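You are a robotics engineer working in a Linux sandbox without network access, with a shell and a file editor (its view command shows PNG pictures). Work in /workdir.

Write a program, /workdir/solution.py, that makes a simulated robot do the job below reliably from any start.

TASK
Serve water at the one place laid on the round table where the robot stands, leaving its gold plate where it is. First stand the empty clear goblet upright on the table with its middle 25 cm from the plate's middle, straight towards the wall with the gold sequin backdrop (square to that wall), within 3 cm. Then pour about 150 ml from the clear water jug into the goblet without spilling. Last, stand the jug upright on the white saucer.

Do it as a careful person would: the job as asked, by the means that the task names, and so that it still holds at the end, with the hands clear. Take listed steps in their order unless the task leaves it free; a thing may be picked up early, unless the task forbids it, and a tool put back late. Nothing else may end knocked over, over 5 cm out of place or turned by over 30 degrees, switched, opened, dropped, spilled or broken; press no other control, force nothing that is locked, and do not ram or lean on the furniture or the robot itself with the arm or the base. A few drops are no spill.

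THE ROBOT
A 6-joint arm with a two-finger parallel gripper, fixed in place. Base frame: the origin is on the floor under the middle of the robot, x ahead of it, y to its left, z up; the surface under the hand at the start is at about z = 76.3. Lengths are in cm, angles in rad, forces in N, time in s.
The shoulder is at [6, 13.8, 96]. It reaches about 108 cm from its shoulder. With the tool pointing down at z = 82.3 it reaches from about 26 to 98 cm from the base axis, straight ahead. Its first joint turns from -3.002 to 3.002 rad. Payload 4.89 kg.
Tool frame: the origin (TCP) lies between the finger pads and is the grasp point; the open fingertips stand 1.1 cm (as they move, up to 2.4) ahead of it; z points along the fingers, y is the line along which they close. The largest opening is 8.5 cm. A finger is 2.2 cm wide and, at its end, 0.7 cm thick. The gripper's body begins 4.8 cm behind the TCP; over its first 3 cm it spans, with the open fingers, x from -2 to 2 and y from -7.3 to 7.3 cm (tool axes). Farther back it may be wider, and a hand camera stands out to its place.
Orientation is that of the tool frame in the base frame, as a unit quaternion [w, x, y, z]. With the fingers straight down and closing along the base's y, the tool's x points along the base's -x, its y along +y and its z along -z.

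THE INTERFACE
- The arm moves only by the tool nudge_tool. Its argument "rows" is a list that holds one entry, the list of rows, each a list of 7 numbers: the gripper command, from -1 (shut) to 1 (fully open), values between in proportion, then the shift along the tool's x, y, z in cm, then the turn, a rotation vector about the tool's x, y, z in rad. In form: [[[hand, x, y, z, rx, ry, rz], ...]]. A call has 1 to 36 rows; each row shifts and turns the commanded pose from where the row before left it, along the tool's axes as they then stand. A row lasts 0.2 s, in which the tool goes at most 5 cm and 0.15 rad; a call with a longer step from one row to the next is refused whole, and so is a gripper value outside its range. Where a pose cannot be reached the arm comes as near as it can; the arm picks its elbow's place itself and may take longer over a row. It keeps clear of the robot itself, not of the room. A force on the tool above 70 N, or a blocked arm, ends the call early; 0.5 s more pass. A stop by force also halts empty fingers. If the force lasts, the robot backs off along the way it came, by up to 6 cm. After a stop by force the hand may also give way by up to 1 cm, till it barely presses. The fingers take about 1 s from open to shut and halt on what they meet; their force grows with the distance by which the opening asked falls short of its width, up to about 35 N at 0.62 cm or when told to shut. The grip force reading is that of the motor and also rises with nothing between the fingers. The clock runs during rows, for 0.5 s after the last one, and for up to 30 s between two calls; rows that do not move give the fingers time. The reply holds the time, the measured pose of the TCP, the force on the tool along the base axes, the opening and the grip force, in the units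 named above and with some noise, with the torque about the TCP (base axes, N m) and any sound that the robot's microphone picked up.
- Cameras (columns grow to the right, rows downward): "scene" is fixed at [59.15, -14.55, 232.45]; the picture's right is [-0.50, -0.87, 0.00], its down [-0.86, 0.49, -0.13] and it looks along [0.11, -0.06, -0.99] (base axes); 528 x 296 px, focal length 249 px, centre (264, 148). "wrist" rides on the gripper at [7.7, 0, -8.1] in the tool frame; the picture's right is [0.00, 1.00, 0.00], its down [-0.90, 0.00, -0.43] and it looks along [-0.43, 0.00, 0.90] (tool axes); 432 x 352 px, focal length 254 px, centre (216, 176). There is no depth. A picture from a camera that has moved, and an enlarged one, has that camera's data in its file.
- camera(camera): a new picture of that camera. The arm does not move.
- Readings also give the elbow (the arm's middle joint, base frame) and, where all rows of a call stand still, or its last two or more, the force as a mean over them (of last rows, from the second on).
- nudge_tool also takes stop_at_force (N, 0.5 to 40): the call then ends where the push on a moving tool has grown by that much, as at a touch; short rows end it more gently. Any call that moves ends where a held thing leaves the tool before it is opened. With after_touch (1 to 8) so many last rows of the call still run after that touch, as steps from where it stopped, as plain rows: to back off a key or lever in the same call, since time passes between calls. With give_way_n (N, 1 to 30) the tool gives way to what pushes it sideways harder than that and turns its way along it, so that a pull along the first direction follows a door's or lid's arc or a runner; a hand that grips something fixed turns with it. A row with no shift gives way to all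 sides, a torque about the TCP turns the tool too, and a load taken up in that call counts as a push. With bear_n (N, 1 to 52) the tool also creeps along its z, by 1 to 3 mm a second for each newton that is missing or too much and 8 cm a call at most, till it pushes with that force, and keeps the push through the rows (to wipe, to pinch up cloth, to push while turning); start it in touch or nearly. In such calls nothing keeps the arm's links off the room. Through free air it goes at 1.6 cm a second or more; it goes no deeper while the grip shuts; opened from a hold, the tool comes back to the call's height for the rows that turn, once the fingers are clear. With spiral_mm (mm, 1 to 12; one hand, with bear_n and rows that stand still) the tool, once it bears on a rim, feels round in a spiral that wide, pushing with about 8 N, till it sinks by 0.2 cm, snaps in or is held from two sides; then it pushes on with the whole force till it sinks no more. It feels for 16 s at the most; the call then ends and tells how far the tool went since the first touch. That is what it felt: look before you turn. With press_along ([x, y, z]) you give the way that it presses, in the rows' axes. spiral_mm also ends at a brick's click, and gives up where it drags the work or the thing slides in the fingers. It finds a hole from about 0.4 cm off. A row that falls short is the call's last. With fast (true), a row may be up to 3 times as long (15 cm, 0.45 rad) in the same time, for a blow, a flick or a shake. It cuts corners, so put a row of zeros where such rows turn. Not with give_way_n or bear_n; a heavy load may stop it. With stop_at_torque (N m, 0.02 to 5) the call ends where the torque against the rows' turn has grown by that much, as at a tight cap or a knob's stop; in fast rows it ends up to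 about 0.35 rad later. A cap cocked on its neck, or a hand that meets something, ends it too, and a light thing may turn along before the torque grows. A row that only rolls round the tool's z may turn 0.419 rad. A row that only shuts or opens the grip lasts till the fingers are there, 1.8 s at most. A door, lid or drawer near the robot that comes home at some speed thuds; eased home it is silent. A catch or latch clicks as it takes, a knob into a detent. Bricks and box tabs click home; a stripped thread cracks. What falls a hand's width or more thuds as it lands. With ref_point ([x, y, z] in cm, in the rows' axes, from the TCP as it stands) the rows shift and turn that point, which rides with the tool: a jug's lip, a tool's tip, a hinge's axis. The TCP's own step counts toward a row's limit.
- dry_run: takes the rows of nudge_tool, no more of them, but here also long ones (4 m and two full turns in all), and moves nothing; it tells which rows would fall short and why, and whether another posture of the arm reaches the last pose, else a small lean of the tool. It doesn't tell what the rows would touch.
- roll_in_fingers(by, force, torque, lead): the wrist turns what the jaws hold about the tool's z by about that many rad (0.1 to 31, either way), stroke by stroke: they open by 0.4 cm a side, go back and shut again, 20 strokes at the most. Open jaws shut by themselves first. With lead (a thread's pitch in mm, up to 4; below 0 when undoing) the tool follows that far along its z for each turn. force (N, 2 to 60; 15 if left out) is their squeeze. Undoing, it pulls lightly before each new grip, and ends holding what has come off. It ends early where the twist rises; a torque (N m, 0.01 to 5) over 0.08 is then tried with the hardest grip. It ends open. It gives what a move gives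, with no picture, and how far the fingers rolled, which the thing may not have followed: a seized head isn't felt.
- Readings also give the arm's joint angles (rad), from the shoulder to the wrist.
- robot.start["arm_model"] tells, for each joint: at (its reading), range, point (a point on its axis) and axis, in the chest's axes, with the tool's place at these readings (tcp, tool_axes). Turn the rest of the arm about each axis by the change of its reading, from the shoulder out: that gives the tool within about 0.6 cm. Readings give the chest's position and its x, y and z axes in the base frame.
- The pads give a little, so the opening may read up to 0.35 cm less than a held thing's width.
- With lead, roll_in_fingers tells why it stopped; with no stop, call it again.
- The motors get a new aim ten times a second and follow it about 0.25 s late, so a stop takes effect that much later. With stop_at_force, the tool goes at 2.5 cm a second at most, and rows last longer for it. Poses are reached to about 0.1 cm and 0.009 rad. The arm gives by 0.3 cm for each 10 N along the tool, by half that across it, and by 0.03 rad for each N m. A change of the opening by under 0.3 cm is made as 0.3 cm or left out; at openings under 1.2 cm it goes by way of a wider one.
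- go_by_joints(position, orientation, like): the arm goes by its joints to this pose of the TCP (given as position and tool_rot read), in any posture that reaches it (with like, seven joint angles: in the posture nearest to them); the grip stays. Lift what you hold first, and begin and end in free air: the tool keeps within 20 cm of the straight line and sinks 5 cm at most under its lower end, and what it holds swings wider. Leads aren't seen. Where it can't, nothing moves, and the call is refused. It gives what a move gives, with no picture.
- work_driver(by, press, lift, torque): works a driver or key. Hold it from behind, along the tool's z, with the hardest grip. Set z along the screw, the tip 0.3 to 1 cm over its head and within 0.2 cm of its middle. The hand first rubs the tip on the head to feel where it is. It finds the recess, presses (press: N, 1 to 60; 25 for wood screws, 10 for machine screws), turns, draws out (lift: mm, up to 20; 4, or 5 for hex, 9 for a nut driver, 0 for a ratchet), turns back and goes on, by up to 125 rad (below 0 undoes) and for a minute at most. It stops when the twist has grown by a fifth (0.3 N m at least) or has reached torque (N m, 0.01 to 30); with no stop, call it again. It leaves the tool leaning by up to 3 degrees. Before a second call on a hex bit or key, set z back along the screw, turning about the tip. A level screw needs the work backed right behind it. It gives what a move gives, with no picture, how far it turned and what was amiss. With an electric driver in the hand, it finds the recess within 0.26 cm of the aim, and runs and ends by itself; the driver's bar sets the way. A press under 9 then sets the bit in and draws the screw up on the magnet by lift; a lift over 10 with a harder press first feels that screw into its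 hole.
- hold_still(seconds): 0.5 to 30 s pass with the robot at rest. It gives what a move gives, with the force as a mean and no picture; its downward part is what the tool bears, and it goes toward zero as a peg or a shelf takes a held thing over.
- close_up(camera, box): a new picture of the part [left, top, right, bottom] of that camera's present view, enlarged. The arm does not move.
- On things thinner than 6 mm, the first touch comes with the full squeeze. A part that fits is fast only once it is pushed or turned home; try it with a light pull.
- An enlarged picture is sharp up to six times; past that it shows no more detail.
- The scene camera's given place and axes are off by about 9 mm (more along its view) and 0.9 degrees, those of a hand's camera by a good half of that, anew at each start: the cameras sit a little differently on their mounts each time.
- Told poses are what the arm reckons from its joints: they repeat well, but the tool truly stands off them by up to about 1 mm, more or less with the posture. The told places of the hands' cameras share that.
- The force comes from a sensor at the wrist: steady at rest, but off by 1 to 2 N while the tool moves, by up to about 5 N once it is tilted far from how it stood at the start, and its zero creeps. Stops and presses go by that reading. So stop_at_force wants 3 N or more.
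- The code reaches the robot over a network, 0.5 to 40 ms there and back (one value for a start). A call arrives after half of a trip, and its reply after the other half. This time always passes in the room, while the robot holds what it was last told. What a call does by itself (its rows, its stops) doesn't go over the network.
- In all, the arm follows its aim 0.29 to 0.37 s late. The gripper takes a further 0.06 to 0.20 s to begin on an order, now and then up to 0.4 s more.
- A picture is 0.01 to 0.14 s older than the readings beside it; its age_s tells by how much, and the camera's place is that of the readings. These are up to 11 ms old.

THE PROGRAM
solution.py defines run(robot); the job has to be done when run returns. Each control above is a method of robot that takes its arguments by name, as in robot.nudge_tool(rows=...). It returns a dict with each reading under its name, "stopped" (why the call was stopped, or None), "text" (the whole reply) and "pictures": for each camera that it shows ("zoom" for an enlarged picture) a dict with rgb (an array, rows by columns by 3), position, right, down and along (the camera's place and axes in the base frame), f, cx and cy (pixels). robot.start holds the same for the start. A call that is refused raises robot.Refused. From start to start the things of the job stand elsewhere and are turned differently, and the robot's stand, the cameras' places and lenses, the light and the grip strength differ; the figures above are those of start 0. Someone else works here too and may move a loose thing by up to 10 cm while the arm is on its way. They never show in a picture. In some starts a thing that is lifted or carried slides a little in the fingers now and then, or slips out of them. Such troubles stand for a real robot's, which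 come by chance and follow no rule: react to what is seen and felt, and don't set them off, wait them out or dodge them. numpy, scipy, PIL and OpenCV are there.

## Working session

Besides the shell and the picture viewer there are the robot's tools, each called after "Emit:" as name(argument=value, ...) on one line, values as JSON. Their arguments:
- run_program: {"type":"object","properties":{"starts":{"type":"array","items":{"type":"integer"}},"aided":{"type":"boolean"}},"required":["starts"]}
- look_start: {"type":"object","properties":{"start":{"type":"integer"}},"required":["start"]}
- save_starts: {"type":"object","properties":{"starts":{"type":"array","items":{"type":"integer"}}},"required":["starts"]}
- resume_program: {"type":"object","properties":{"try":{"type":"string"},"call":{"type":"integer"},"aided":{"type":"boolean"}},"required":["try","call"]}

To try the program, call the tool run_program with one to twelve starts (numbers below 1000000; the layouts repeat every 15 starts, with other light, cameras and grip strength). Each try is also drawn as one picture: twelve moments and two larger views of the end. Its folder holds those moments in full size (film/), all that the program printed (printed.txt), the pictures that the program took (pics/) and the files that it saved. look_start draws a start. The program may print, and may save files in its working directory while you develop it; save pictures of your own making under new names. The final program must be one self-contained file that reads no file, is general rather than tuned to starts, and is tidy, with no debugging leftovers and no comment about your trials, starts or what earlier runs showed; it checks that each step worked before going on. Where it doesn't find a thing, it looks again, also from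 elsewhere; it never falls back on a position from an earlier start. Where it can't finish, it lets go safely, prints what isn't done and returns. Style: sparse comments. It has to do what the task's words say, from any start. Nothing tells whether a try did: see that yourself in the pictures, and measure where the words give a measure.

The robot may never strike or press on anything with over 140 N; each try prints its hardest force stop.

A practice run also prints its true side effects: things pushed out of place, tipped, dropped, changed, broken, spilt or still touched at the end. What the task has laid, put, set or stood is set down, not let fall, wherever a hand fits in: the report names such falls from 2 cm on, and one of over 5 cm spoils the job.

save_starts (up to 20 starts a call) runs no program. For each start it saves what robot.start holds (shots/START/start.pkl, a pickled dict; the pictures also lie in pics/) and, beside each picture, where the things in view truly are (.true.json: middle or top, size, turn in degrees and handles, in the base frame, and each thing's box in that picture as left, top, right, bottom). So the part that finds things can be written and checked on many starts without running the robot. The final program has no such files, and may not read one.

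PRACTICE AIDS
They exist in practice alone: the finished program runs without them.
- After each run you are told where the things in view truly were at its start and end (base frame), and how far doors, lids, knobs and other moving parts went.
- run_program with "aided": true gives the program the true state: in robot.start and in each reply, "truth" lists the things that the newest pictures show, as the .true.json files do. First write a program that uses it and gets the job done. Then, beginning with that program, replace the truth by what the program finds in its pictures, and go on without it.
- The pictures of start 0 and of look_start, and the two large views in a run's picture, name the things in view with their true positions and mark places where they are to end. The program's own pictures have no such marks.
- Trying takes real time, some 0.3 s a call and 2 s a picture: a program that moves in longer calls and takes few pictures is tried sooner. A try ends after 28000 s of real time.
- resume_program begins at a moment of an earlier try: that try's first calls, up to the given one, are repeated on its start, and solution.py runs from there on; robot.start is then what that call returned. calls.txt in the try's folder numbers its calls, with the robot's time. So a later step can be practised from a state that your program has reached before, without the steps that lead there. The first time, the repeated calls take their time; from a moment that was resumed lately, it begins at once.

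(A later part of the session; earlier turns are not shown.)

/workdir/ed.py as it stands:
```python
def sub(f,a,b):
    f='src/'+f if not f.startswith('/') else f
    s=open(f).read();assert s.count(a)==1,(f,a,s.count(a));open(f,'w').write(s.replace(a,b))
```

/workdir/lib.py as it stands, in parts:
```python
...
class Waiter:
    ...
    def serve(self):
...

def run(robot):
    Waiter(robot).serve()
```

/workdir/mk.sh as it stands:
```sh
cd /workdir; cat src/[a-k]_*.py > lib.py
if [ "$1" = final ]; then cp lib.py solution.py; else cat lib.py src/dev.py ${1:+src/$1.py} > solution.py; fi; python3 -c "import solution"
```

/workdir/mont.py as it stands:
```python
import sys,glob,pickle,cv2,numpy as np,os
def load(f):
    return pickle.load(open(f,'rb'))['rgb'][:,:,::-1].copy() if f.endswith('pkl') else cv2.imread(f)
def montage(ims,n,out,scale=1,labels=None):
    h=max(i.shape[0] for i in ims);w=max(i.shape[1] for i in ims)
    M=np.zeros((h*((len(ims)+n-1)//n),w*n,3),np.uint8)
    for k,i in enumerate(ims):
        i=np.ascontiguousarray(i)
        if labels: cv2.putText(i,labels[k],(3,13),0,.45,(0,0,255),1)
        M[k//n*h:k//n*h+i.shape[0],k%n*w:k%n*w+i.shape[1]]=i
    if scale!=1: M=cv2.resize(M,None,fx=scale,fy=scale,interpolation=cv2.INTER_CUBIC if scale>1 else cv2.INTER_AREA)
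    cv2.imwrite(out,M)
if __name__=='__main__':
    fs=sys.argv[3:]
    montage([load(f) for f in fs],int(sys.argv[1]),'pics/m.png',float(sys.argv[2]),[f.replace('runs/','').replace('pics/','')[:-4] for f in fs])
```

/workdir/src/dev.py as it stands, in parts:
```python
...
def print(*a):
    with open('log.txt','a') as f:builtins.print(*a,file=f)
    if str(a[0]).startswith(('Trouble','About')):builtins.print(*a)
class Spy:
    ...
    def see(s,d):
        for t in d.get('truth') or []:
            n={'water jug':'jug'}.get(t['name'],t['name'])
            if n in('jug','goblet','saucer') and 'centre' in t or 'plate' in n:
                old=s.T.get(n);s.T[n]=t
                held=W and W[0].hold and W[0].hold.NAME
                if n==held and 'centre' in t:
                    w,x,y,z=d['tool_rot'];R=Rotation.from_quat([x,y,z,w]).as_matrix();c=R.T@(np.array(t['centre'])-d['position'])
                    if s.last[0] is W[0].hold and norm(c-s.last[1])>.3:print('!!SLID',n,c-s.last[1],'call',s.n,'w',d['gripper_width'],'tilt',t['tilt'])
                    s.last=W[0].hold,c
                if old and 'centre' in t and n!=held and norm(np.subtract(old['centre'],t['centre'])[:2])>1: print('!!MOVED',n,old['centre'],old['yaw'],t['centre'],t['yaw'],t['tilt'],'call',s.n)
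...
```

Emit:
run_program(starts=[15,16,17,18,19,20,21,22,23,24,28,29], aided=true)

```text
start 15: the program crashed; ended at 104 s after 66 calls; force stops 0; side effects: jug tipped; jug is still touched; picture: runs/026_start15/film.png
truly, at the start (base frame, cm): goblet middle [74.3, -20.5, 83.7], turned -135.0 degrees; front round table top [91.9, -42.4, 76.3], turned -135.0 degrees; water jug middle [78.1, -0.3, 86.8], turned -45.0 degrees; saucer top [54.9, 13.9, 76.9], turned 41.0 degrees; saucer middle [54.9, 13.9, 77.3], turned 41.0 degrees
truly, at the end (base frame, cm): goblet middle [58.4, -27.0, 83.7], turned -136.0 degrees; front round table top [91.9, -42.4, 76.3], turned -135.0 degrees; water jug middle [72.2, 5.4, 94.0], turned -44.0 degrees; saucer top [54.9, 13.9, 76.9], turned 41.0 degrees; saucer middle [54.9, 13.9, 77.3], turned 41.0 degrees; fork middle [95.4, 22.1, 77.1], turned -79.0 degrees; charger plate middle [40.8, -9.4, 77.2], turned -135.0 degrees
truly, parts that move: flat-topped stand chandelier turns from -35 (shut) to 35 (open) degrees: 0 at the start, 0 to 0 on the way, 0 at the end
Traceback (most recent call last):
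  File "solution.py", line 1361, in run
    Waiter(robot).serve()
    ~~~~~~~~~~~~~~~~~~~^^
  File "solution.py", line 1353, in serve
    if self.attempt(self.work) or (self.hold and not self.attempt(self.free_hand)):
       ~~~~~~~~~~~~^^^^^^^^^^^
  File "solution.py", line 1344, in attempt
    action(*arguments)
    ~~~~~~^^^^^^^^^^^^
  File "solution.py", line 1333, in work
    self.fill_goblet()
    ~~~~~~~~~~~~~~~~^^
  File "solution.py", line 1308, in fill_goblet
    self.take(plan_pouring(self.things), jug)
    ~~~~~~~~~^^^^^^^^^^^^^^^^^^^^^^^^^^^^^^^^
  File "solution.py", line 1411, in g
    try:r=f(self,*a,**k)
          ~^^^^^^^^^^^^^
  File "solution.py", line 1182, in take
    self.carry(hold.rising(place), 1.0)
    ~~~~~~~~~~^^^^^^^^^^^^^^^^^^^^^^^^^
  File "solution.py", line 1209, in carry
    self.watch_load()
    ~~~~~~~~~~~~~~~^^
  File "solution.py", line 1411, in g
    try:r=f(self,*a,**k)
          ~^^^^^^^^^^^^^
  File "solution.py", line 1196, in watch_load
    seen = self.eyes.held_pose("jug", hold.held(arm.pose), arm.pose[0]) if hold.NAME == "jug" else None
           ~~~~~~~~~~~~~~~~~~~^^^^^^^^^^^^^^^^^^^^^^^^^^^^^^^^^^^^^^^^^
  File "solution.py", line 1452, in hp
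    r=_hp(*a)
  File "solution.py", line 898, in held_pose
    views = self.both(apply(expected, OUTLINES[name][0].curve.mean(axis=0)), 14)
  File "solution.py", line 871, in both
    return [self.picture(), self.enlarged(target, radius)]
            ~~~~~~~~~~~~^^
  File "solution.py", line 857, in picture
    view = View(self.robot.camera(camera=camera)["pictures"][camera], camera, self.mounts)
                ~~~~~~~~~~~~~~~~~^^^^^^^^^^^^^^^
  File "solution.py", line 1388, in g
    d=f(**kw);s.n+=1;s.see(d)
                     ~~~~~^^^
  File "solution.py", line 1381, in see
    w,x,y,z=d['tool_rot'];R=Rotation.from_quat([x,y,z,w]).as_matrix();c=R.T@(np.array(t['centre'])-d['position'])
            ~^^^^^^^^^^^^
KeyError: 'tool_rot'

start 16: the program crashed; ended at 110 s after 66 calls; force stops 0; side effects: jug tipped; jug is still touched; picture: runs/026_start16/film.png
truly, at the start (base frame, cm): goblet middle [77.8, -17.0, 83.7], turned -135.0 degrees; front round table top [95.5, -38.9, 76.3], turned -135.0 degrees; water jug middle [81.2, 15.3, 86.8], turned 38.0 degrees; saucer top [58.0, 12.7, 76.9], turned -135.0 degrees; fork middle [33.0, -39.7, 77.1], turned 12.0 degrees; charger plate middle [42.4, -9.0, 77.2], turned -135.0 degrees
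truly, at the end (base frame, cm): goblet middle [60.4, -26.8, 83.7], turned -136.0 degrees; front round table top [95.5, -38.9, 76.3], turned -135.0 degrees; water jug middle [74.6, 10.3, 94.1], turned 37.0 degrees; saucer top [58.0, 12.7, 76.9], turned -135.0 degrees; saucer middle [58.0, 12.7, 77.3], turned -135.0 degrees; fork middle [98.9, 25.6, 77.1], turned -79.0 degrees
Traceback (most recent call last):
  File "solution.py", line 1361, in run
    Waiter(robot).serve()
    ~~~~~~~~~~~~~~~~~~~^^
  File "solution.py", line 1353, in serve
    if self.attempt(self.work) or (self.hold and not self.attempt(self.free_hand)):
       ~~~~~~~~~~~~^^^^^^^^^^^
  File "solution.py", line 1344, in attempt
    action(*arguments)
    ~~~~~~^^^^^^^^^^^^
  File "solution.py", line 1333, in work
    self.fill_goblet()
    ~~~~~~~~~~~~~~~~^^
  File "solution.py", line 1308, in fill_goblet
    self.take(plan_pouring(self.things), jug)
    ~~~~~~~~~^^^^^^^^^^^^^^^^^^^^^^^^^^^^^^^^
  File "solution.py", line 1411, in g
    try:r=f(self,*a,**k)
          ~^^^^^^^^^^^^^
  File "solution.py", line 1182, in take
    self.carry(hold.rising(place), 1.0)
    ~~~~~~~~~~^^^^^^^^^^^^^^^^^^^^^^^^^
  File "solution.py", line 1209, in carry
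    self.watch_load()
    ~~~~~~~~~~~~~~~^^
  File "solution.py", line 1411, in g
    try:r=f(self,*a,**k)
          ~^^^^^^^^^^^^^
  File "solution.py", line 1196, in watch_load
    seen = self.eyes.held_pose("jug", hold.held(arm.pose), arm.pose[0]) if hold.NAME == "jug" else None
           ~~~~~~~~~~~~~~~~~~~^^^^^^^^^^^^^^^^^^^^^^^^^^^^^^^^^^^^^^^^^
  File "solution.py", line 1452, in hp
    r=_hp(*a)
  File "solution.py", line 898, in held_pose
    views = self.both(apply(expected, OUTLINES[name][0].curve.mean(axis=0)), 14)
  File "solution.py", line 871, in both
    return [self.picture(), self.enlarged(target, radius)]
            ~~~~~~~~~~~~^^
  File "solution.py", line 857, in picture
    view = View(self.robot.camera(camera=camera)["pictures"][camera], camera, self.mounts)
                ~~~~~~~~~~~~~~~~~^^^^^^^^^^^^^^^
  File "solution.py", line 1388, in g
    d=f(**kw);s.n+=1;s.see(d)
                     ~~~~~^^^
  File "solution.py", line 1381, in see
    w,x,y,z=d['tool_rot'];R=Rotation.from_quat([x,y,z,w]).as_matrix();c=R.T@(np.array(t['centre'])-d['position'])
            ~^^^^^^^^^^^^
KeyError: 'tool_rot'

start 17: the program crashed; ended at 101 s after 62 calls; force stops 0; side effects: jug tipped; jug is still touched; picture: runs/026_start17/film.png
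truly, at the start (base frame, cm): goblet middle [43.0, -72.0, 83.7], turned 180.0 degrees; front round table top [40.0, -100.0, 76.3], turned 180.0 degrees; water jug middle [51.4, -51.9, 86.8], turned 178.0 degrees; saucer top [60.1, -34.1, 76.9], turned -2.0 degrees
truly, at the end (base frame, cm): goblet middle [22.9, -70.8, 83.7], turned 159.0 degrees; front round table top [40.0, -100.0, 76.3], turned 180.0 degrees; water jug middle [59.5, -52.2, 94.0], turned -179.0 degrees; saucer top [60.1, -34.1, 76.9], turned -2.0 degrees; saucer middle [60.1, -34.1, 77.3], turned -2.0 degrees; charger plate middle [22.5, -45.8, 77.2], turned -180.0 degrees; fork middle [88.1, -56.8, 77.1], turned -124.0 degrees
Traceback (most recent call last):
  File "solution.py", line 1361, in run
    Waiter(robot).serve()
    ~~~~~~~~~~~~~~~~~~~^^
  File "solution.py", line 1353, in serve
    if self.attempt(self.work) or (self.hold and not self.attempt(self.free_hand)):
       ~~~~~~~~~~~~^^^^^^^^^^^
  File "solution.py", line 1344, in attempt
    action(*arguments)
    ~~~~~~^^^^^^^^^^^^
  File "solution.py", line 1333, in work
    self.fill_goblet()
    ~~~~~~~~~~~~~~~~^^
  File "solution.py", line 1308, in fill_goblet
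    self.take(plan_pouring(self.things), jug)
    ~~~~~~~~~^^^^^^^^^^^^^^^^^^^^^^^^^^^^^^^^
  File "solution.py", line 1411, in g
    try:r=f(self,*a,**k)
          ~^^^^^^^^^^^^^
  File "solution.py", line 1182, in take
    self.carry(hold.rising(place), 1.0)
    ~~~~~~~~~~^^^^^^^^^^^^^^^^^^^^^^^^^
  File "solution.py", line 1209, in carry
    self.watch_load()
    ~~~~~~~~~~~~~~~^^
  File "solution.py", line 1411, in g
    try:r=f(self,*a,**k)
          ~^^^^^^^^^^^^^
  File "solution.py", line 1196, in watch_load
    seen = self.eyes.held_pose("jug", hold.held(arm.pose), arm.pose[0]) if hold.NAME == "jug" else None
           ~~~~~~~~~~~~~~~~~~~^^^^^^^^^^^^^^^^^^^^^^^^^^^^^^^^^^^^^^^^^
  File "solution.py", line 1452, in hp
    r=_hp(*a)
  File "solution.py", line 898, in held_pose
    views = self.both(apply(expected, OUTLINES[name][0].curve.mean(axis=0)), 14)
  File "solution.py", line 871, in both
    return [self.picture(), self.enlarged(target, radius)]
            ~~~~~~~~~~~~^^
  File "solution.py", line 857, in picture
    view = View(self.robot.camera(camera=camera)["pictures"][camera], camera, self.mounts)
                ~~~~~~~~~~~~~~~~~^^^^^^^^^^^^^^^
  File "solution.py", line 1388, in g
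    d=f(**kw);s.n+=1;s.see(d)
                     ~~~~~^^^
  File "solution.py", line 1381, in see
    w,x,y,z=d['tool_rot'];R=Rotation.from_quat([x,y,z,w]).as_matrix();c=R.T@(np.array(t['centre'])-d['position'])
            ~^^^^^^^^^^^^
KeyError: 'tool_rot'

start 18: the program crashed; ended at 101 s after 62 calls; force stops 0; side effects: jug tipped; jug is still touched; picture: runs/026_start18/film.png
truly, at the start (base frame, cm): goblet middle [48.0, -77.0, 83.7], turned 180.0 degrees; front round table top [45.0, -105.0, 76.3], turned 180.0 degrees; water jug middle [63.9, -58.0, 86.8], turned -171.0 degrees; saucer top [64.0, -40.7, 76.9], turned -88.0 degrees; charger plate middle [28.4, -47.6, 77.2], turned -180.0 degrees
truly, at the end (base frame, cm): goblet middle [28.5, -72.6, 83.7], turned 180.0 degrees; front round table top [45.0, -105.0, 76.3], turned 180.0 degrees; water jug middle [72.1, -56.8, 94.1], turned -170.0 degrees; saucer top [64.0, -40.7, 76.9], turned -88.0 degrees; saucer middle [64.0, -40.7, 77.3], turned -88.0 degrees; fork middle [93.1, -61.8, 77.1], turned -124.0 degrees
Traceback (most recent call last):
  File "solution.py", line 1361, in run
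    Waiter(robot).serve()
    ~~~~~~~~~~~~~~~~~~~^^
  File "solution.py", line 1353, in serve
    if self.attempt(self.work) or (self.hold and not self.attempt(self.free_hand)):
       ~~~~~~~~~~~~^^^^^^^^^^^
  File "solution.py", line 1344, in attempt
    action(*arguments)
    ~~~~~~^^^^^^^^^^^^
  File "solution.py", line 1333, in work
    self.fill_goblet()
    ~~~~~~~~~~~~~~~~^^
  File "solution.py", line 1308, in fill_goblet
    self.take(plan_pouring(self.things), jug)
    ~~~~~~~~~^^^^^^^^^^^^^^^^^^^^^^^^^^^^^^^^
  File "solution.py", line 1411, in g
    try:r=f(self,*a,**k)
          ~^^^^^^^^^^^^^
  File "solution.py", line 1182, in take
    self.carry(hold.rising(place), 1.0)
    ~~~~~~~~~~^^^^^^^^^^^^^^^^^^^^^^^^^
  File "solution.py", line 1209, in carry
    self.watch_load()
    ~~~~~~~~~~~~~~~^^
  File "solution.py", line 1411, in g
    try:r=f(self,*a,**k)
          ~^^^^^^^^^^^^^
  File "solution.py", line 1196, in watch_load
    seen = self.eyes.held_pose("jug", hold.held(arm.pose), arm.pose[0]) if hold.NAME == "jug" else None
           ~~~~~~~~~~~~~~~~~~~^^^^^^^^^^^^^^^^^^^^^^^^^^^^^^^^^^^^^^^^^
  File "solution.py", line 1452, in hp
    r=_hp(*a)
  File "solution.py", line 898, in held_pose
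    views = self.both(apply(expected, OUTLINES[name][0].curve.mean(axis=0)), 14)
  File "solution.py", line 871, in both
    return [self.picture(), self.enlarged(target, radius)]
            ~~~~~~~~~~~~^^
  File "solution.py", line 857, in picture
    view = View(self.robot.camera(camera=camera)["pictures"][camera], camera, self.mounts)
                ~~~~~~~~~~~~~~~~~^^^^^^^^^^^^^^^
  File "solution.py", line 1388, in g
    d=f(**kw);s.n+=1;s.see(d)
                     ~~~~~^^^
  File "solution.py", line 1381, in see
    w,x,y,z=d['tool_rot'];R=Rotation.from_quat([x,y,z,w]).as_matrix();c=R.T@(np.array(t['centre'])-d['position'])
            ~^^^^^^^^^^^^
KeyError: 'tool_rot'

start 19: the program crashed; ended at 102 s after 62 calls; force stops 0; side effects: jug tipped; jug is still touched; picture: runs/026_start19/film.png
truly, at the start (base frame, cm): goblet middle [48.0, -77.0, 83.7], turned 180.0 degrees; front round table top [45.0, -105.0, 76.3], turned 180.0 degrees; water jug middle [76.1, -56.3, 86.8], turned 3.0 degrees; saucer top [55.8, -39.9, 76.9], turned 71.0 degrees; charger plate middle [27.5, -50.8, 77.2], turned -180.0 degrees; fork middle [0.2, -61.4, 77.1], turned -33.0 degrees
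truly, at the end (base frame, cm): goblet middle [27.7, -75.9, 83.7], turned 179.0 degrees; front round table top [45.0, -105.0, 76.3], turned 180.0 degrees; water jug middle [68.0, -56.7, 94.1], turned 2.0 degrees; saucer top [55.8, -39.9, 76.9], turned 71.0 degrees; fork middle [93.1, -61.8, 77.1], turned -124.0 degrees; saucer middle [55.8, -39.9, 77.3], turned 71.0 degrees
Traceback (most recent call last):
  File "solution.py", line 1361, in run
    Waiter(robot).serve()
    ~~~~~~~~~~~~~~~~~~~^^
  File "solution.py", line 1353, in serve
    if self.attempt(self.work) or (self.hold and not self.attempt(self.free_hand)):
       ~~~~~~~~~~~~^^^^^^^^^^^
  File "solution.py", line 1344, in attempt
    action(*arguments)
    ~~~~~~^^^^^^^^^^^^
  File "solution.py", line 1333, in work
    self.fill_goblet()
    ~~~~~~~~~~~~~~~~^^
  File "solution.py", line 1308, in fill_goblet
    self.take(plan_pouring(self.things), jug)
    ~~~~~~~~~^^^^^^^^^^^^^^^^^^^^^^^^^^^^^^^^
  File "solution.py", line 1411, in g
    try:r=f(self,*a,**k)
          ~^^^^^^^^^^^^^
  File "solution.py", line 1182, in take
    self.carry(hold.rising(place), 1.0)
    ~~~~~~~~~~^^^^^^^^^^^^^^^^^^^^^^^^^
  File "solution.py", line 1209, in carry
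    self.watch_load()
    ~~~~~~~~~~~~~~~^^
  File "solution.py", line 1411, in g
    try:r=f(self,*a,**k)
          ~^^^^^^^^^^^^^
  File "solution.py", line 1196, in watch_load
    seen = self.eyes.held_pose("jug", hold.held(arm.pose), arm.pose[0]) if hold.NAME == "jug" else None
           ~~~~~~~~~~~~~~~~~~~^^^^^^^^^^^^^^^^^^^^^^^^^^^^^^^^^^^^^^^^^
  File "solution.py", line 1452, in hp
    r=_hp(*a)
  File "solution.py", line 898, in held_pose
    views = self.both(apply(expected, OUTLINES[name][0].curve.mean(axis=0)), 14)
  File "solution.py", line 871, in both
    return [self.picture(), self.enlarged(target, radius)]
            ~~~~~~~~~~~~^^
  File "solution.py", line 857, in picture
    view = View(self.robot.camera(camera=camera)["pictures"][camera], camera, self.mounts)
                ~~~~~~~~~~~~~~~~~^^^^^^^^^^^^^^^
  File "solution.py", line 1388, in g
    d=f(**kw);s.n+=1;s.see(d)
                     ~~~~~^^^
  File "solution.py", line 1381, in see
    w,x,y,z=d['tool_rot'];R=Rotation.from_quat([x,y,z,w]).as_matrix();c=R.T@(np.array(t['centre'])-d['position'])
            ~^^^^^^^^^^^^
KeyError: 'tool_rot'

start 20: the program crashed; ended at 103 s after 62 calls; force stops 0; side effects: jug tipped; jug is still touched; picture: runs/026_start20/film.png
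truly, at the start (base frame, cm): goblet middle [43.0, -72.0, 83.7], turned 180.0 degrees; front round table top [40.0, -100.0, 76.3], turned 180.0 degrees; water jug middle [68.7, -49.4, 86.8], turned 104.0 degrees; saucer top [50.5, -34.1, 76.9], turned -95.0 degrees
truly, at the end (base frame, cm): goblet middle [23.0, -70.8, 83.7], turned 173.0 degrees; front round table top [40.0, -100.0, 76.3], turned 180.0 degrees; water jug middle [70.8, -57.4, 94.2], turned 104.0 degrees; fork middle [88.0, -56.9, 77.1], turned -124.0 degrees; saucer middle [50.5, -34.1, 77.3], turned -95.0 degrees
Traceback (most recent call last):
  File "solution.py", line 1361, in run
    Waiter(robot).serve()
    ~~~~~~~~~~~~~~~~~~~^^
  File "solution.py", line 1353, in serve
    if self.attempt(self.work) or (self.hold and not self.attempt(self.free_hand)):
       ~~~~~~~~~~~~^^^^^^^^^^^
  File "solution.py", line 1344, in attempt
    action(*arguments)
    ~~~~~~^^^^^^^^^^^^
  File "solution.py", line 1333, in work
    self.fill_goblet()
    ~~~~~~~~~~~~~~~~^^
  File "solution.py", line 1308, in fill_goblet
    self.take(plan_pouring(self.things), jug)
    ~~~~~~~~~^^^^^^^^^^^^^^^^^^^^^^^^^^^^^^^^
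  File "solution.py", line 1411, in g
    try:r=f(self,*a,**k)
          ~^^^^^^^^^^^^^
  File "solution.py", line 1182, in take
    self.carry(hold.rising(place), 1.0)
    ~~~~~~~~~~^^^^^^^^^^^^^^^^^^^^^^^^^
  File "solution.py", line 1209, in carry
    self.watch_load()
    ~~~~~~~~~~~~~~~^^
  File "solution.py", line 1411, in g
    try:r=f(self,*a,**k)
          ~^^^^^^^^^^^^^
  File "solution.py", line 1196, in watch_load
    seen = self.eyes.held_pose("jug", hold.held(arm.pose), arm.pose[0]) if hold.NAME == "jug" else None
           ~~~~~~~~~~~~~~~~~~~^^^^^^^^^^^^^^^^^^^^^^^^^^^^^^^^^^^^^^^^^
  File "solution.py", line 1452, in hp
    r=_hp(*a)
  File "solution.py", line 898, in held_pose
    views = self.both(apply(expected, OUTLINES[name][0].curve.mean(axis=0)), 14)
  File "solution.py", line 871, in both
    return [self.picture(), self.enlarged(target, radius)]
            ~~~~~~~~~~~~^^
  File "solution.py", line 857, in picture
    view = View(self.robot.camera(camera=camera)["pictures"][camera], camera, self.mounts)
                ~~~~~~~~~~~~~~~~~^^^^^^^^^^^^^^^
  File "solution.py", line 1388, in g
    d=f(**kw);s.n+=1;s.see(d)
                     ~~~~~^^^
  File "solution.py", line 1381, in see
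    w,x,y,z=d['tool_rot'];R=Rotation.from_quat([x,y,z,w]).as_matrix();c=R.T@(np.array(t['centre'])-d['position'])
            ~^^^^^^^^^^^^
KeyError: 'tool_rot'

start 21: the program crashed; ended at 105 s after 62 calls; force stops 0; side effects: jug tipped; jug is still touched; picture: runs/026_start21/film.png
truly, at the start (base frame, cm): goblet middle [43.0, -72.0, 83.7], turned 180.0 degrees; front round table top [40.0, -100.0, 76.3], turned 180.0 degrees; water jug middle [69.5, -47.6, 86.8], turned 7.0 degrees; saucer top [50.4, -31.5, 76.9], turned -94.0 degrees
truly, at the end (base frame, cm): goblet middle [22.6, -70.9, 83.7], turned 171.0 degrees; front round table top [40.0, -100.0, 76.3], turned 180.0 degrees; water jug middle [61.6, -48.5, 94.0], turned 6.0 degrees; saucer top [50.4, -31.5, 76.9], turned -94.0 degrees; fork middle [88.1, -56.8, 77.1], turned -124.0 degrees; saucer middle [50.4, -31.5, 77.3], turned -94.0 degrees
Traceback (most recent call last):
  File "solution.py", line 1361, in run
    Waiter(robot).serve()
    ~~~~~~~~~~~~~~~~~~~^^
  File "solution.py", line 1353, in serve
    if self.attempt(self.work) or (self.hold and not self.attempt(self.free_hand)):
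       ~~~~~~~~~~~~^^^^^^^^^^^
  File "solution.py", line 1344, in attempt
    action(*arguments)
    ~~~~~~^^^^^^^^^^^^
  File "solution.py", line 1333, in work
    self.fill_goblet()
    ~~~~~~~~~~~~~~~~^^
  File "solution.py", line 1308, in fill_goblet
    self.take(plan_pouring(self.things), jug)
    ~~~~~~~~~^^^^^^^^^^^^^^^^^^^^^^^^^^^^^^^^
  File "solution.py", line 1411, in g
    try:r=f(self,*a,**k)
          ~^^^^^^^^^^^^^
  File "solution.py", line 1182, in take
    self.carry(hold.rising(place), 1.0)
    ~~~~~~~~~~^^^^^^^^^^^^^^^^^^^^^^^^^
  File "solution.py", line 1209, in carry
    self.watch_load()
    ~~~~~~~~~~~~~~~^^
  File "solution.py", line 1411, in g
    try:r=f(self,*a,**k)
          ~^^^^^^^^^^^^^
  File "solution.py", line 1196, in watch_load
    seen = self.eyes.held_pose("jug", hold.held(arm.pose), arm.pose[0]) if hold.NAME == "jug" else None
           ~~~~~~~~~~~~~~~~~~~^^^^^^^^^^^^^^^^^^^^^^^^^^^^^^^^^^^^^^^^^
  File "solution.py", line 1452, in hp
    r=_hp(*a)
  File "solution.py", line 898, in held_pose
    views = self.both(apply(expected, OUTLINES[name][0].curve.mean(axis=0)), 14)
  File "solution.py", line 871, in both
    return [self.picture(), self.enlarged(target, radius)]
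            ~~~~~~~~~~~~^^
  File "solution.py", line 857, in picture
    view = View(self.robot.camera(camera=camera)["pictures"][camera], camera, self.mounts)
                ~~~~~~~~~~~~~~~~~^^^^^^^^^^^^^^^
  File "solution.py", line 1388, in g
    d=f(**kw);s.n+=1;s.see(d)
                     ~~~~~^^^
  File "solution.py", line 1381, in see
    w,x,y,z=d['tool_rot'];R=Rotation.from_quat([x,y,z,w]).as_matrix();c=R.T@(np.array(t['centre'])-d['position'])
            ~^^^^^^^^^^^^
KeyError: 'tool_rot'

start 22: the program crashed; ended at 106 s after 62 calls; force stops 0; side effects: jug tipped; jug is still touched; picture: runs/026_start22/film.png
truly, at the start (base frame, cm): goblet middle [43.0, -77.0, 83.7], turned 180.0 degrees; front round table top [40.0, -105.0, 76.3], turned 180.0 degrees; water jug middle [51.5, -52.7, 86.8], turned -24.0 degrees; saucer top [72.1, -46.0, 76.9], turned 86.0 degrees
truly, at the end (base frame, cm): goblet middle [22.6, -75.9, 83.7], turned 172.0 degrees; front round table top [40.0, -105.0, 76.3], turned 180.0 degrees; water jug middle [43.9, -49.2, 94.2], turned -24.0 degrees; saucer top [72.1, -46.0, 76.9], turned 86.0 degrees; saucer middle [72.1, -46.0, 77.3], turned 86.0 degrees; charger plate middle [22.5, -50.8, 77.2], turned 180.0 degrees
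Traceback (most recent call last):
  File "solution.py", line 1361, in run
    Waiter(robot).serve()
    ~~~~~~~~~~~~~~~~~~~^^
  File "solution.py", line 1353, in serve
    if self.attempt(self.work) or (self.hold and not self.attempt(self.free_hand)):
       ~~~~~~~~~~~~^^^^^^^^^^^
  File "solution.py", line 1344, in attempt
    action(*arguments)
    ~~~~~~^^^^^^^^^^^^
  File "solution.py", line 1333, in work
    self.fill_goblet()
    ~~~~~~~~~~~~~~~~^^
  File "solution.py", line 1308, in fill_goblet
    self.take(plan_pouring(self.things), jug)
    ~~~~~~~~~^^^^^^^^^^^^^^^^^^^^^^^^^^^^^^^^
  File "solution.py", line 1411, in g
    try:r=f(self,*a,**k)
          ~^^^^^^^^^^^^^
  File "solution.py", line 1182, in take
    self.carry(hold.rising(place), 1.0)
    ~~~~~~~~~~^^^^^^^^^^^^^^^^^^^^^^^^^
  File "solution.py", line 1209, in carry
    self.watch_load()
    ~~~~~~~~~~~~~~~^^
  File "solution.py", line 1411, in g
    try:r=f(self,*a,**k)
          ~^^^^^^^^^^^^^
  File "solution.py", line 1196, in watch_load
    seen = self.eyes.held_pose("jug", hold.held(arm.pose), arm.pose[0]) if hold.NAME == "jug" else None
           ~~~~~~~~~~~~~~~~~~~^^^^^^^^^^^^^^^^^^^^^^^^^^^^^^^^^^^^^^^^^
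  File "solution.py", line 1452, in hp
    r=_hp(*a)
  File "solution.py", line 898, in held_pose
    views = self.both(apply(expected, OUTLINES[name][0].curve.mean(axis=0)), 14)
  File "solution.py", line 871, in both
    return [self.picture(), self.enlarged(target, radius)]
            ~~~~~~~~~~~~^^
  File "solution.py", line 857, in picture
    view = View(self.robot.camera(camera=camera)["pictures"][camera], camera, self.mounts)
                ~~~~~~~~~~~~~~~~~^^^^^^^^^^^^^^^
  File "solution.py", line 1388, in g
    d=f(**kw);s.n+=1;s.see(d)
                     ~~~~~^^^
  File "solution.py", line 1381, in see
    w,x,y,z=d['tool_rot'];R=Rotation.from_quat([x,y,z,w]).as_matrix();c=R.T@(np.array(t['centre'])-d['position'])
            ~^^^^^^^^^^^^
KeyError: 'tool_rot'

start 23: the program crashed; ended at 108 s after 66 calls; force stops 0; side effects: jug tipped; jug is still touched; picture: runs/026_start23/film.png
truly, at the start (base frame, cm): goblet middle [77.8, -17.0, 83.7], turned -135.0 degrees; front round table top [95.5, -38.9, 76.3], turned -135.0 degrees; water jug middle [81.6, 3.3, 86.8], turned -45.0 degrees; saucer top [67.5, 21.6, 76.9], turned -128.0 degrees; fork middle [33.0, -39.7, 77.1], turned 12.0 degrees
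truly, at the end (base frame, cm): goblet middle [61.4, -26.1, 83.7], turned -136.0 degrees; front round table top [95.5, -38.9, 76.3], turned -135.0 degrees; water jug middle [75.8, 9.0, 94.1], turned -44.0 degrees; saucer top [67.5, 21.6, 76.9], turned -128.0 degrees; saucer middle [67.5, 21.6, 77.3], turned -128.0 degrees; fork middle [98.9, 25.6, 77.1], turned -79.0 degrees; charger plate middle [43.5, -8.7, 77.2], turned -135.0 degrees
Traceback (most recent call last):
  File "solution.py", line 1361, in run
    Waiter(robot).serve()
    ~~~~~~~~~~~~~~~~~~~^^
  File "solution.py", line 1353, in serve
    if self.attempt(self.work) or (self.hold and not self.attempt(self.free_hand)):
       ~~~~~~~~~~~~^^^^^^^^^^^
  File "solution.py", line 1344, in attempt
    action(*arguments)
    ~~~~~~^^^^^^^^^^^^
  File "solution.py", line 1333, in work
    self.fill_goblet()
    ~~~~~~~~~~~~~~~~^^
  File "solution.py", line 1308, in fill_goblet
    self.take(plan_pouring(self.things), jug)
    ~~~~~~~~~^^^^^^^^^^^^^^^^^^^^^^^^^^^^^^^^
  File "solution.py", line 1411, in g
    try:r=f(self,*a,**k)
          ~^^^^^^^^^^^^^
  File "solution.py", line 1182, in take
    self.carry(hold.rising(place), 1.0)
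    ~~~~~~~~~~^^^^^^^^^^^^^^^^^^^^^^^^^
  File "solution.py", line 1209, in carry
    self.watch_load()
    ~~~~~~~~~~~~~~~^^
  File "solution.py", line 1411, in g
    try:r=f(self,*a,**k)
          ~^^^^^^^^^^^^^
  File "solution.py", line 1196, in watch_load
    seen = self.eyes.held_pose("jug", hold.held(arm.pose), arm.pose[0]) if hold.NAME == "jug" else None
           ~~~~~~~~~~~~~~~~~~~^^^^^^^^^^^^^^^^^^^^^^^^^^^^^^^^^^^^^^^^^
  File "solution.py", line 1452, in hp
    r=_hp(*a)
  File "solution.py", line 898, in held_pose
    views = self.both(apply(expected, OUTLINES[name][0].curve.mean(axis=0)), 14)
  File "solution.py", line 871, in both
    return [self.picture(), self.enlarged(target, radius)]
            ~~~~~~~~~~~~^^
  File "solution.py", line 857, in picture
    view = View(self.robot.camera(camera=camera)["pictures"][camera], camera, self.mounts)
                ~~~~~~~~~~~~~~~~~^^^^^^^^^^^^^^^
  File "solution.py", line 1388, in g
    d=f(**kw);s.n+=1;s.see(d)
                     ~~~~~^^^
  File "solution.py", line 1381, in see
    w,x,y,z=d['tool_rot'];R=Rotation.from_quat([x,y,z,w]).as_matrix();c=R.T@(np.array(t['centre'])-d['position'])
            ~^^^^^^^^^^^^
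KeyError: 'tool_rot'

start 24: the program crashed; ended at 101 s after 62 calls; force stops 0; side effects: jug tipped; jug is still touched; picture: runs/026_start24/film.png
truly, at the start (base frame, cm): goblet middle [48.0, -77.0, 83.7], turned 180.0 degrees; front round table top [45.0, -105.0, 76.3], turned 180.0 degrees; water jug middle [65.0, -65.4, 86.8], turned -90.0 degrees; saucer top [66.6, -42.4, 76.9], turned -127.0 degrees
truly, at the end (base frame, cm): goblet middle [37.4, -71.2, 83.7], turned 179.0 degrees; front round table top [45.0, -105.0, 76.3], turned 180.0 degrees; water jug middle [65.0, -57.2, 94.0], turned -90.0 degrees; saucer top [66.6, -42.4, 76.9], turned -127.0 degrees; saucer middle [66.6, -42.4, 77.3], turned -127.0 degrees; fork middle [93.0, -61.9, 77.1], turned -124.0 degrees; charger plate middle [37.4, -46.0, 77.2], turned 180.0 degrees
Traceback (most recent call last):
  File "solution.py", line 1361, in run
    Waiter(robot).serve()
    ~~~~~~~~~~~~~~~~~~~^^
  File "solution.py", line 1353, in serve
    if self.attempt(self.work) or (self.hold and not self.attempt(self.free_hand)):
       ~~~~~~~~~~~~^^^^^^^^^^^
  File "solution.py", line 1344, in attempt
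    action(*arguments)
    ~~~~~~^^^^^^^^^^^^
  File "solution.py", line 1333, in work
    self.fill_goblet()
    ~~~~~~~~~~~~~~~~^^
  File "solution.py", line 1308, in fill_goblet
    self.take(plan_pouring(self.things), jug)
    ~~~~~~~~~^^^^^^^^^^^^^^^^^^^^^^^^^^^^^^^^
  File "solution.py", line 1411, in g
    try:r=f(self,*a,**k)
          ~^^^^^^^^^^^^^
  File "solution.py", line 1182, in take
    self.carry(hold.rising(place), 1.0)
    ~~~~~~~~~~^^^^^^^^^^^^^^^^^^^^^^^^^
  File "solution.py", line 1209, in carry
    self.watch_load()
    ~~~~~~~~~~~~~~~^^
  File "solution.py", line 1411, in g
    try:r=f(self,*a,**k)
          ~^^^^^^^^^^^^^
  File "solution.py", line 1196, in watch_load
    seen = self.eyes.held_pose("jug", hold.held(arm.pose), arm.pose[0]) if hold.NAME == "jug" else None
           ~~~~~~~~~~~~~~~~~~~^^^^^^^^^^^^^^^^^^^^^^^^^^^^^^^^^^^^^^^^^
  File "solution.py", line 1452, in hp
    r=_hp(*a)
  File "solution.py", line 898, in held_pose
    views = self.both(apply(expected, OUTLINES[name][0].curve.mean(axis=0)), 14)
  File "solution.py", line 871, in both
    return [self.picture(), self.enlarged(target, radius)]
            ~~~~~~~~~~~~^^
  File "solution.py", line 857, in picture
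    view = View(self.robot.camera(camera=camera)["pictures"][camera], camera, self.mounts)
                ~~~~~~~~~~~~~~~~~^^^^^^^^^^^^^^^
  File "solution.py", line 1388, in g
    d=f(**kw);s.n+=1;s.see(d)
                     ~~~~~^^^
  File "solution.py", line 1381, in see
    w,x,y,z=d['tool_rot'];R=Rotation.from_quat([x,y,z,w]).as_matrix();c=R.T@(np.array(t['centre'])-d['position'])
            ~^^^^^^^^^^^^
KeyError: 'tool_rot'

start 28: the program crashed; ended at 106 s after 66 calls; force stops 0; side effects: jug tipped; jug is still touched; picture: runs/026_start28/film.png
truly, at the start (base frame, cm): goblet middle [77.8, -17.0, 83.7], turned -135.0 degrees; front round table top [95.5, -38.9, 76.3], turned -135.0 degrees; water jug middle [81.6, 3.3, 86.8], turned -45.0 degrees; saucer top [62.7, 19.5, 76.9], turned -58.0 degrees
truly, at the end (base frame, cm): goblet middle [62.7, -30.3, 83.7], turned -134.0 degrees; front round table top [95.5, -38.9, 76.3], turned -135.0 degrees; water jug middle [75.7, 9.2, 94.1], turned -45.0 degrees; saucer top [62.7, 19.5, 76.9], turned -58.0 degrees; saucer middle [62.7, 19.5, 77.3], turned -58.0 degrees; fork middle [98.9, 25.6, 77.1], turned -79.0 degrees
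Traceback (most recent call last):
  File "solution.py", line 1361, in run
    Waiter(robot).serve()
    ~~~~~~~~~~~~~~~~~~~^^
  File "solution.py", line 1353, in serve
    if self.attempt(self.work) or (self.hold and not self.attempt(self.free_hand)):
       ~~~~~~~~~~~~^^^^^^^^^^^
  File "solution.py", line 1344, in attempt
    action(*arguments)
    ~~~~~~^^^^^^^^^^^^
  File "solution.py", line 1333, in work
    self.fill_goblet()
    ~~~~~~~~~~~~~~~~^^
  File "solution.py", line 1308, in fill_goblet
    self.take(plan_pouring(self.things), jug)
    ~~~~~~~~~^^^^^^^^^^^^^^^^^^^^^^^^^^^^^^^^
  File "solution.py", line 1411, in g
    try:r=f(self,*a,**k)
          ~^^^^^^^^^^^^^
  File "solution.py", line 1182, in take
    self.carry(hold.rising(place), 1.0)
    ~~~~~~~~~~^^^^^^^^^^^^^^^^^^^^^^^^^
  File "solution.py", line 1209, in carry
    self.watch_load()
    ~~~~~~~~~~~~~~~^^
  File "solution.py", line 1411, in g
    try:r=f(self,*a,**k)
          ~^^^^^^^^^^^^^
  File "solution.py", line 1196, in watch_load
    seen = self.eyes.held_pose("jug", hold.held(arm.pose), arm.pose[0]) if hold.NAME == "jug" else None
           ~~~~~~~~~~~~~~~~~~~^^^^^^^^^^^^^^^^^^^^^^^^^^^^^^^^^^^^^^^^^
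  File "solution.py", line 1452, in hp
    r=_hp(*a)
  File "solution.py", line 898, in held_pose
    views = self.both(apply(expected, OUTLINES[name][0].curve.mean(axis=0)), 14)
  File "solution.py", line 871, in both
    return [self.picture(), self.enlarged(target, radius)]
            ~~~~~~~~~~~~^^
  File "solution.py", line 857, in picture
    view = View(self.robot.camera(camera=camera)["pictures"][camera], camera, self.mounts)
                ~~~~~~~~~~~~~~~~~^^^^^^^^^^^^^^^
  File "solution.py", line 1388, in g
    d=f(**kw);s.n+=1;s.see(d)
                     ~~~~~^^^
  File "solution.py", line 1381, in see
    w,x,y,z=d['tool_rot'];R=Rotation.from_quat([x,y,z,w]).as_matrix();c=R.T@(np.array(t['centre'])-d['position'])
            ~^^^^^^^^^^^^
KeyError: 'tool_rot'

start 29: the program crashed; ended at 102 s after 62 calls; force stops 0; side effects: jug tipped; jug is still touched; picture: runs/026_start29/film.png
truly, at the start (base frame, cm): goblet middle [48.0, -72.0, 83.7], turned 180.0 degrees; front round table top [45.0, -100.0, 76.3], turned 180.0 degrees; water jug middle [65.0, -60.4, 86.8], turned -90.0 degrees; saucer top [65.6, -36.9, 76.9], turned 91.0 degrees
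truly, at the end (base frame, cm): goblet middle [34.5, -67.3, 83.7], turned 179.0 degrees; front round table top [45.0, -100.0, 76.3], turned 180.0 degrees; water jug middle [64.9, -52.2, 93.9], turned -89.0 degrees; saucer top [65.6, -36.9, 76.9], turned 91.0 degrees; saucer middle [65.6, -36.9, 77.3], turned 91.0 degrees; fork middle [93.0, -56.9, 77.1], turned -124.0 degrees; charger plate middle [34.3, -42.2, 77.2], turned 180.0 degrees
Traceback (most recent call last):
  File "solution.py", line 1361, in run
    Waiter(robot).serve()
    ~~~~~~~~~~~~~~~~~~~^^
  File "solution.py", line 1353, in serve
    if self.attempt(self.work) or (self.hold and not self.attempt(self.free_hand)):
       ~~~~~~~~~~~~^^^^^^^^^^^
  File "solution.py", line 1344, in attempt
    action(*arguments)
    ~~~~~~^^^^^^^^^^^^
  File "solution.py", line 1333, in work
    self.fill_goblet()
    ~~~~~~~~~~~~~~~~^^
  File "solution.py", line 1308, in fill_goblet
    self.take(plan_pouring(self.things), jug)
    ~~~~~~~~~^^^^^^^^^^^^^^^^^^^^^^^^^^^^^^^^
  File "solution.py", line 1411, in g
    try:r=f(self,*a,**k)
          ~^^^^^^^^^^^^^
  File "solution.py", line 1182, in take
    self.carry(hold.rising(place), 1.0)
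    ~~~~~~~~~~^^^^^^^^^^^^^^^^^^^^^^^^^
  File "solution.py", line 1209, in carry
    self.watch_load()
    ~~~~~~~~~~~~~~~^^
  File "solution.py", line 1411, in g
    try:r=f(self,*a,**k)
          ~^^^^^^^^^^^^^
  File "solution.py", line 1196, in watch_load
    seen = self.eyes.held_pose("jug", hold.held(arm.pose), arm.pose[0]) if hold.NAME == "jug" else None
           ~~~~~~~~~~~~~~~~~~~^^^^^^^^^^^^^^^^^^^^^^^^^^^^^^^^^^^^^^^^^
  File "solution.py", line 1452, in hp
    r=_hp(*a)
  File "solution.py", line 898, in held_pose
    views = self.both(apply(expected, OUTLINES[name][0].curve.mean(axis=0)), 14)
  File "solution.py", line 871, in both
    return [self.picture(), self.enlarged(target, radius)]
            ~~~~~~~~~~~~^^
  File "solution.py", line 857, in picture
    view = View(self.robot.camera(camera=camera)["pictures"][camera], camera, self.mounts)
                ~~~~~~~~~~~~~~~~~^^^^^^^^^^^^^^^
  File "solution.py", line 1388, in g
    d=f(**kw);s.n+=1;s.see(d)
                     ~~~~~^^^
  File "solution.py", line 1381, in see
    w,x,y,z=d['tool_rot'];R=Rotation.from_quat([x,y,z,w]).as_matrix();c=R.T@(np.array(t['centre'])-d['position'])
            ~^^^^^^^^^^^^
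KeyError: 'tool_rot'
```

```bash
cd /workdir && python3 - <<'E'
from ed import sub
sub('dev.py',"if n==held and 'centre' in t:","if n==held and 'centre' in t and 'tool_rot' in d:")
open('src/dev.py','a').write('''def run(robot):
    import traceback
    try:Waiter(robot).serve()
    except Exception:print(traceback.format_exc()[-700:]);builtins.print('CRASHED')
''')
E
sh mk.sh; cat runs/026*/log.txt | grep "!!\|Trouble\|False" | cut -c1-150
```

```text
!!SLID jug [ 0.29 -0.08  0.02] call 60 w 1.43 tilt 42
```

Emit:
run_program(starts=[15,22], aided=true)

```text
start 15: the program ran to its end; ended at 276 s after 206 calls; force stops 0; side effects: none; picture: runs/027_start15/film.png
truly, at the start (base frame, cm): goblet middle [74.3, -20.5, 83.7], turned -135.0 degrees; front round table top [91.9, -42.4, 76.3], turned -135.0 degrees; water jug middle [78.1, -0.3, 86.8], turned -45.0 degrees; saucer top [54.9, 13.9, 76.9], turned 41.0 degrees; saucer middle [54.9, 13.9, 77.3], turned 41.0 degrees
truly, at the end (base frame, cm): goblet middle [58.5, -26.8, 83.7], turned -135.0 degrees; front round table top [91.9, -42.4, 76.3], turned -135.0 degrees; water jug middle [55.4, 11.9, 88.0], turned -71.0 degrees; saucer middle [54.7, 14.1, 77.3], turned 40.0 degrees
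truly, parts that move: flat-topped stand chandelier turns from -35 (shut) to 35 (open) degrees: 0 at the start, 0 to 0 on the way, 0 at the end
About 138 ml served.

start 22: the program ran to its end; ended at 288 s after 205 calls; force stops 0; side effects: none; picture: runs/027_start22/film.png
truly, at the start (base frame, cm): goblet middle [43.0, -77.0, 83.7], turned 180.0 degrees; front round table top [40.0, -105.0, 76.3], turned 180.0 degrees; water jug middle [51.5, -52.7, 86.8], turned -24.0 degrees; saucer top [72.1, -46.0, 76.9], turned 86.0 degrees
truly, at the end (base frame, cm): goblet middle [22.7, -75.8, 83.7], turned 173.0 degrees; front round table top [40.0, -105.0, 76.3], turned 180.0 degrees; water jug middle [74.6, -45.5, 88.1], turned 13.0 degrees; saucer top [72.1, -46.0, 76.9], turned 86.0 degrees
truly, parts that move: flat-topped stand chandelier turns from -35 (shut) to 35 (open) degrees: 0 at the start, 0 to 0 on the way, 0 at the end
About 155 ml served.
```

View /workdir/runs/027_start22/film.png

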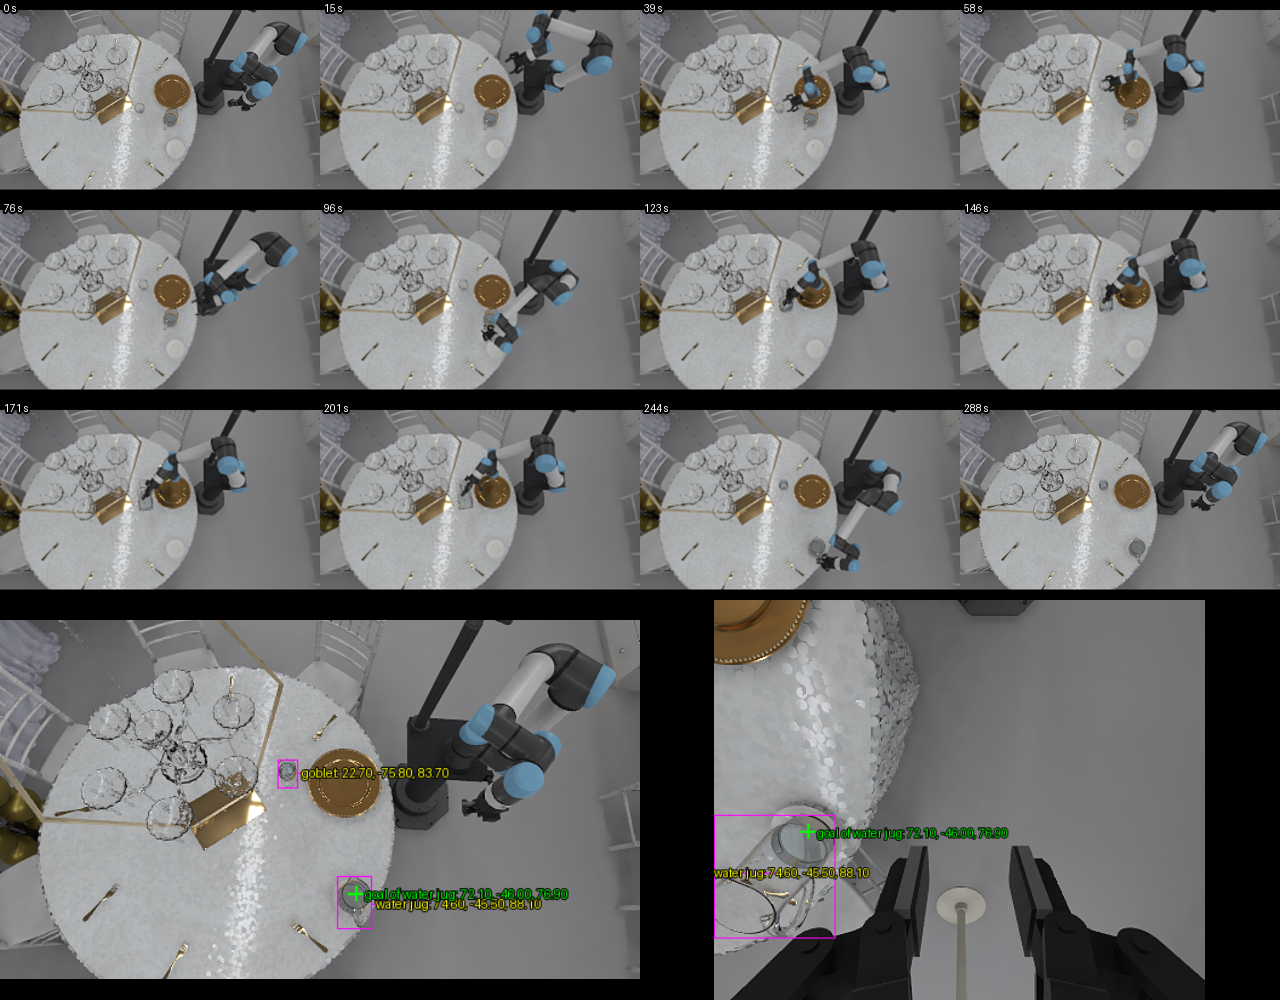

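```bash
cd /workdir; cat > lg.sh <<'E'
for r in runs/$1*; do echo "== $r"; grep "!!\|Trouble\|False\|not seen\|pour\|water_in\|extra\|Error\|free_hand" $r/log.txt | cut -c1-150 | uniq -c | sed 's/^ *1 //'; done
E
sh lg.sh 027
```

```text
== runs/027_start15
!!SLID goblet [-1.91 -0.06  0.42] call 34 w 7.81 tilt 1
!!SLID jug [-0.13 -0.02  0.87] call 64 w 1.48 tilt 42
!!SLID jug [ 0.01 -0.03  0.54] call 68 w 1.48 tilt 44
[171 t=218] pour served 153 max tilt 77.6
!!SLID jug [-0.09 -0.03  0.3 ] call 179 w 1.48 tilt 39
[202 t=266] water_in_goblet 138.0
== runs/027_start22
[174 t=224] pour served 155 max tilt 78.8
[186 t=235] check_place saucer False [-0.01 -0.05  0.  ]
[201 t=276] water_in_goblet None
```

```bash
cd /workdir && grep "watch_load jug\|follow\|take" runs/027_start15/log.txt | cut -c1-190; python3 mont.py 4 1 $(ls runs/027_start15/v*wrist_watch_load-jug.pkl | sed -n '1p;2p;3p;$p') runs/027_start22/v*water*.pkl runs/027_start15/v*water*.pkl; grep volume runs/027*/log.txt
```

```text
[34 t=51] follow 7.81 26.5 [-3.5, -0.7, -4.4]
[35 t=52] take goblet   -1 7.81
[36 t=56] follow 7.81 26.0 [-3.3, 0.5, -4.6]
[64 t=100] follow 1.48 26.9 [-2.0, -1.1, -15.0]
[67 t=101] watch_load jug w 1.48 F [-1.63, -1.07, -14.94] vs planned [ 1.04  0.42 -0.69] [-2.3  1.8] tilt 41.9 roll 0.5 ERR [-0.1  -0.04  0.32] tilt 42 42 yaw -1
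[67 t=101] take jug (1, 0) 0.6 1 1.48
[69 t=112] follow 1.48 26.9 [-3.1, 0.6, -15.6]
[72 t=113] watch_load jug w 1.48 F [-3.07, 0.61, -15.33] vs planned [ 1.58 -1.   -0.6 ] [-3.8  1.3] tilt 45.2 roll -0.3 ERR [-0.08  0.12  0.52] tilt 45 45 yaw -2
[78 t=118] follow 1.48 27.3 [-3.3, 0.1, -15.7]
[82 t=122] follow 1.48 27.0 [-3.1, -0.1, -16.0]
[86 t=126] follow 1.48 26.7 [-3.4, -0.2, -15.4]
[90 t=130] follow 1.48 26.6 [-2.9, 0.0, -15.8]
[94 t=135] follow 1.48 26.8 [-3.8, -0.9, -15.2]
[98 t=139] follow 1.48 27.1 [-3.5, -0.6, -15.7]
[102 t=143] follow 1.48 26.6 [-3.4, 0.5, -15.9]
[106 t=148] follow 1.48 26.6 [-3.2, 0.1, -15.4]
[110 t=152] follow 1.48 27.1 [-3.4, -0.2, -15.9]
[114 t=156] follow 1.48 26.6 [-3.4, -0.5, -16.0]
[118 t=160] follow 1.48 26.6 [-3.5, 0.0, -15.4]
[122 t=165] follow 1.48 26.6 [-3.7, -0.2, -15.7]
[126 t=169] follow 1.48 26.8 [-3.9, 0.0, -15.4]
[130 t=173] follow 1.48 26.7 [-3.6, 0.2, -16.0]
[134 t=177] follow 1.48 26.5 [-3.3, 0.1, -16.4]
[138 t=182] follow 1.48 27.4 [-3.1, -0.3, -15.4]
[146 t=190] follow 1.48 27.2 [-4.0, 0.1, -15.4]
[154 t=198] follow 1.48 27.0 [-3.7, -0.6, -15.0]
[162 t=207] follow 1.48 26.9 [-3.7, 0.5, -14.2]
[166 t=211] follow 1.48 26.9 [-3.5, 0.2, -13.8]
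[168 t=217] follow 1.48 26.9 [-2.5, -0.3, -13.9]
[171 t=218] watch_load jug w 1.48 F [-2.47, -0.14, -13.93] vs planned [ 1.59 -0.99 -0.51] [-3.3  0.7] tilt 45.4 roll -0.5 ERR [-0.05  0.05  0.46] tilt 45 45 yaw -1
[173 t=228] follow 1.48 26.8 [-2.5, -1.2, -14.1]
[176 t=229] watch_load jug w 1.48 F [-2.72, -0.81, -13.71] vs planned [ 2.2  -0.29 -0.45] [-3.8  0.1] tilt 40.8 roll -1.1 ERR [0.06 0.07 0.51] tilt 41 40 yaw -1
[179 t=233] follow 1.48 26.5 [-2.6, -1.3, -13.6]
[182 t=234] watch_load jug w 1.48 F [-2.59, -1.13, -13.43] vs planned [ 2.76  0.32 -0.42] [-4.9 -0.4] tilt 39.6 roll -0.2 ERR [ 0.12 -0.05  0.72] tilt 40 39 yaw -1
[186 t=243] follow 1.48 26.9 [1.5, -4.9, 2.1]
runs/027_start15/log.txt:   volume 136
runs/027_start15/log.txt:   volume 140
runs/027_start22/log.txt:   volume 150
```

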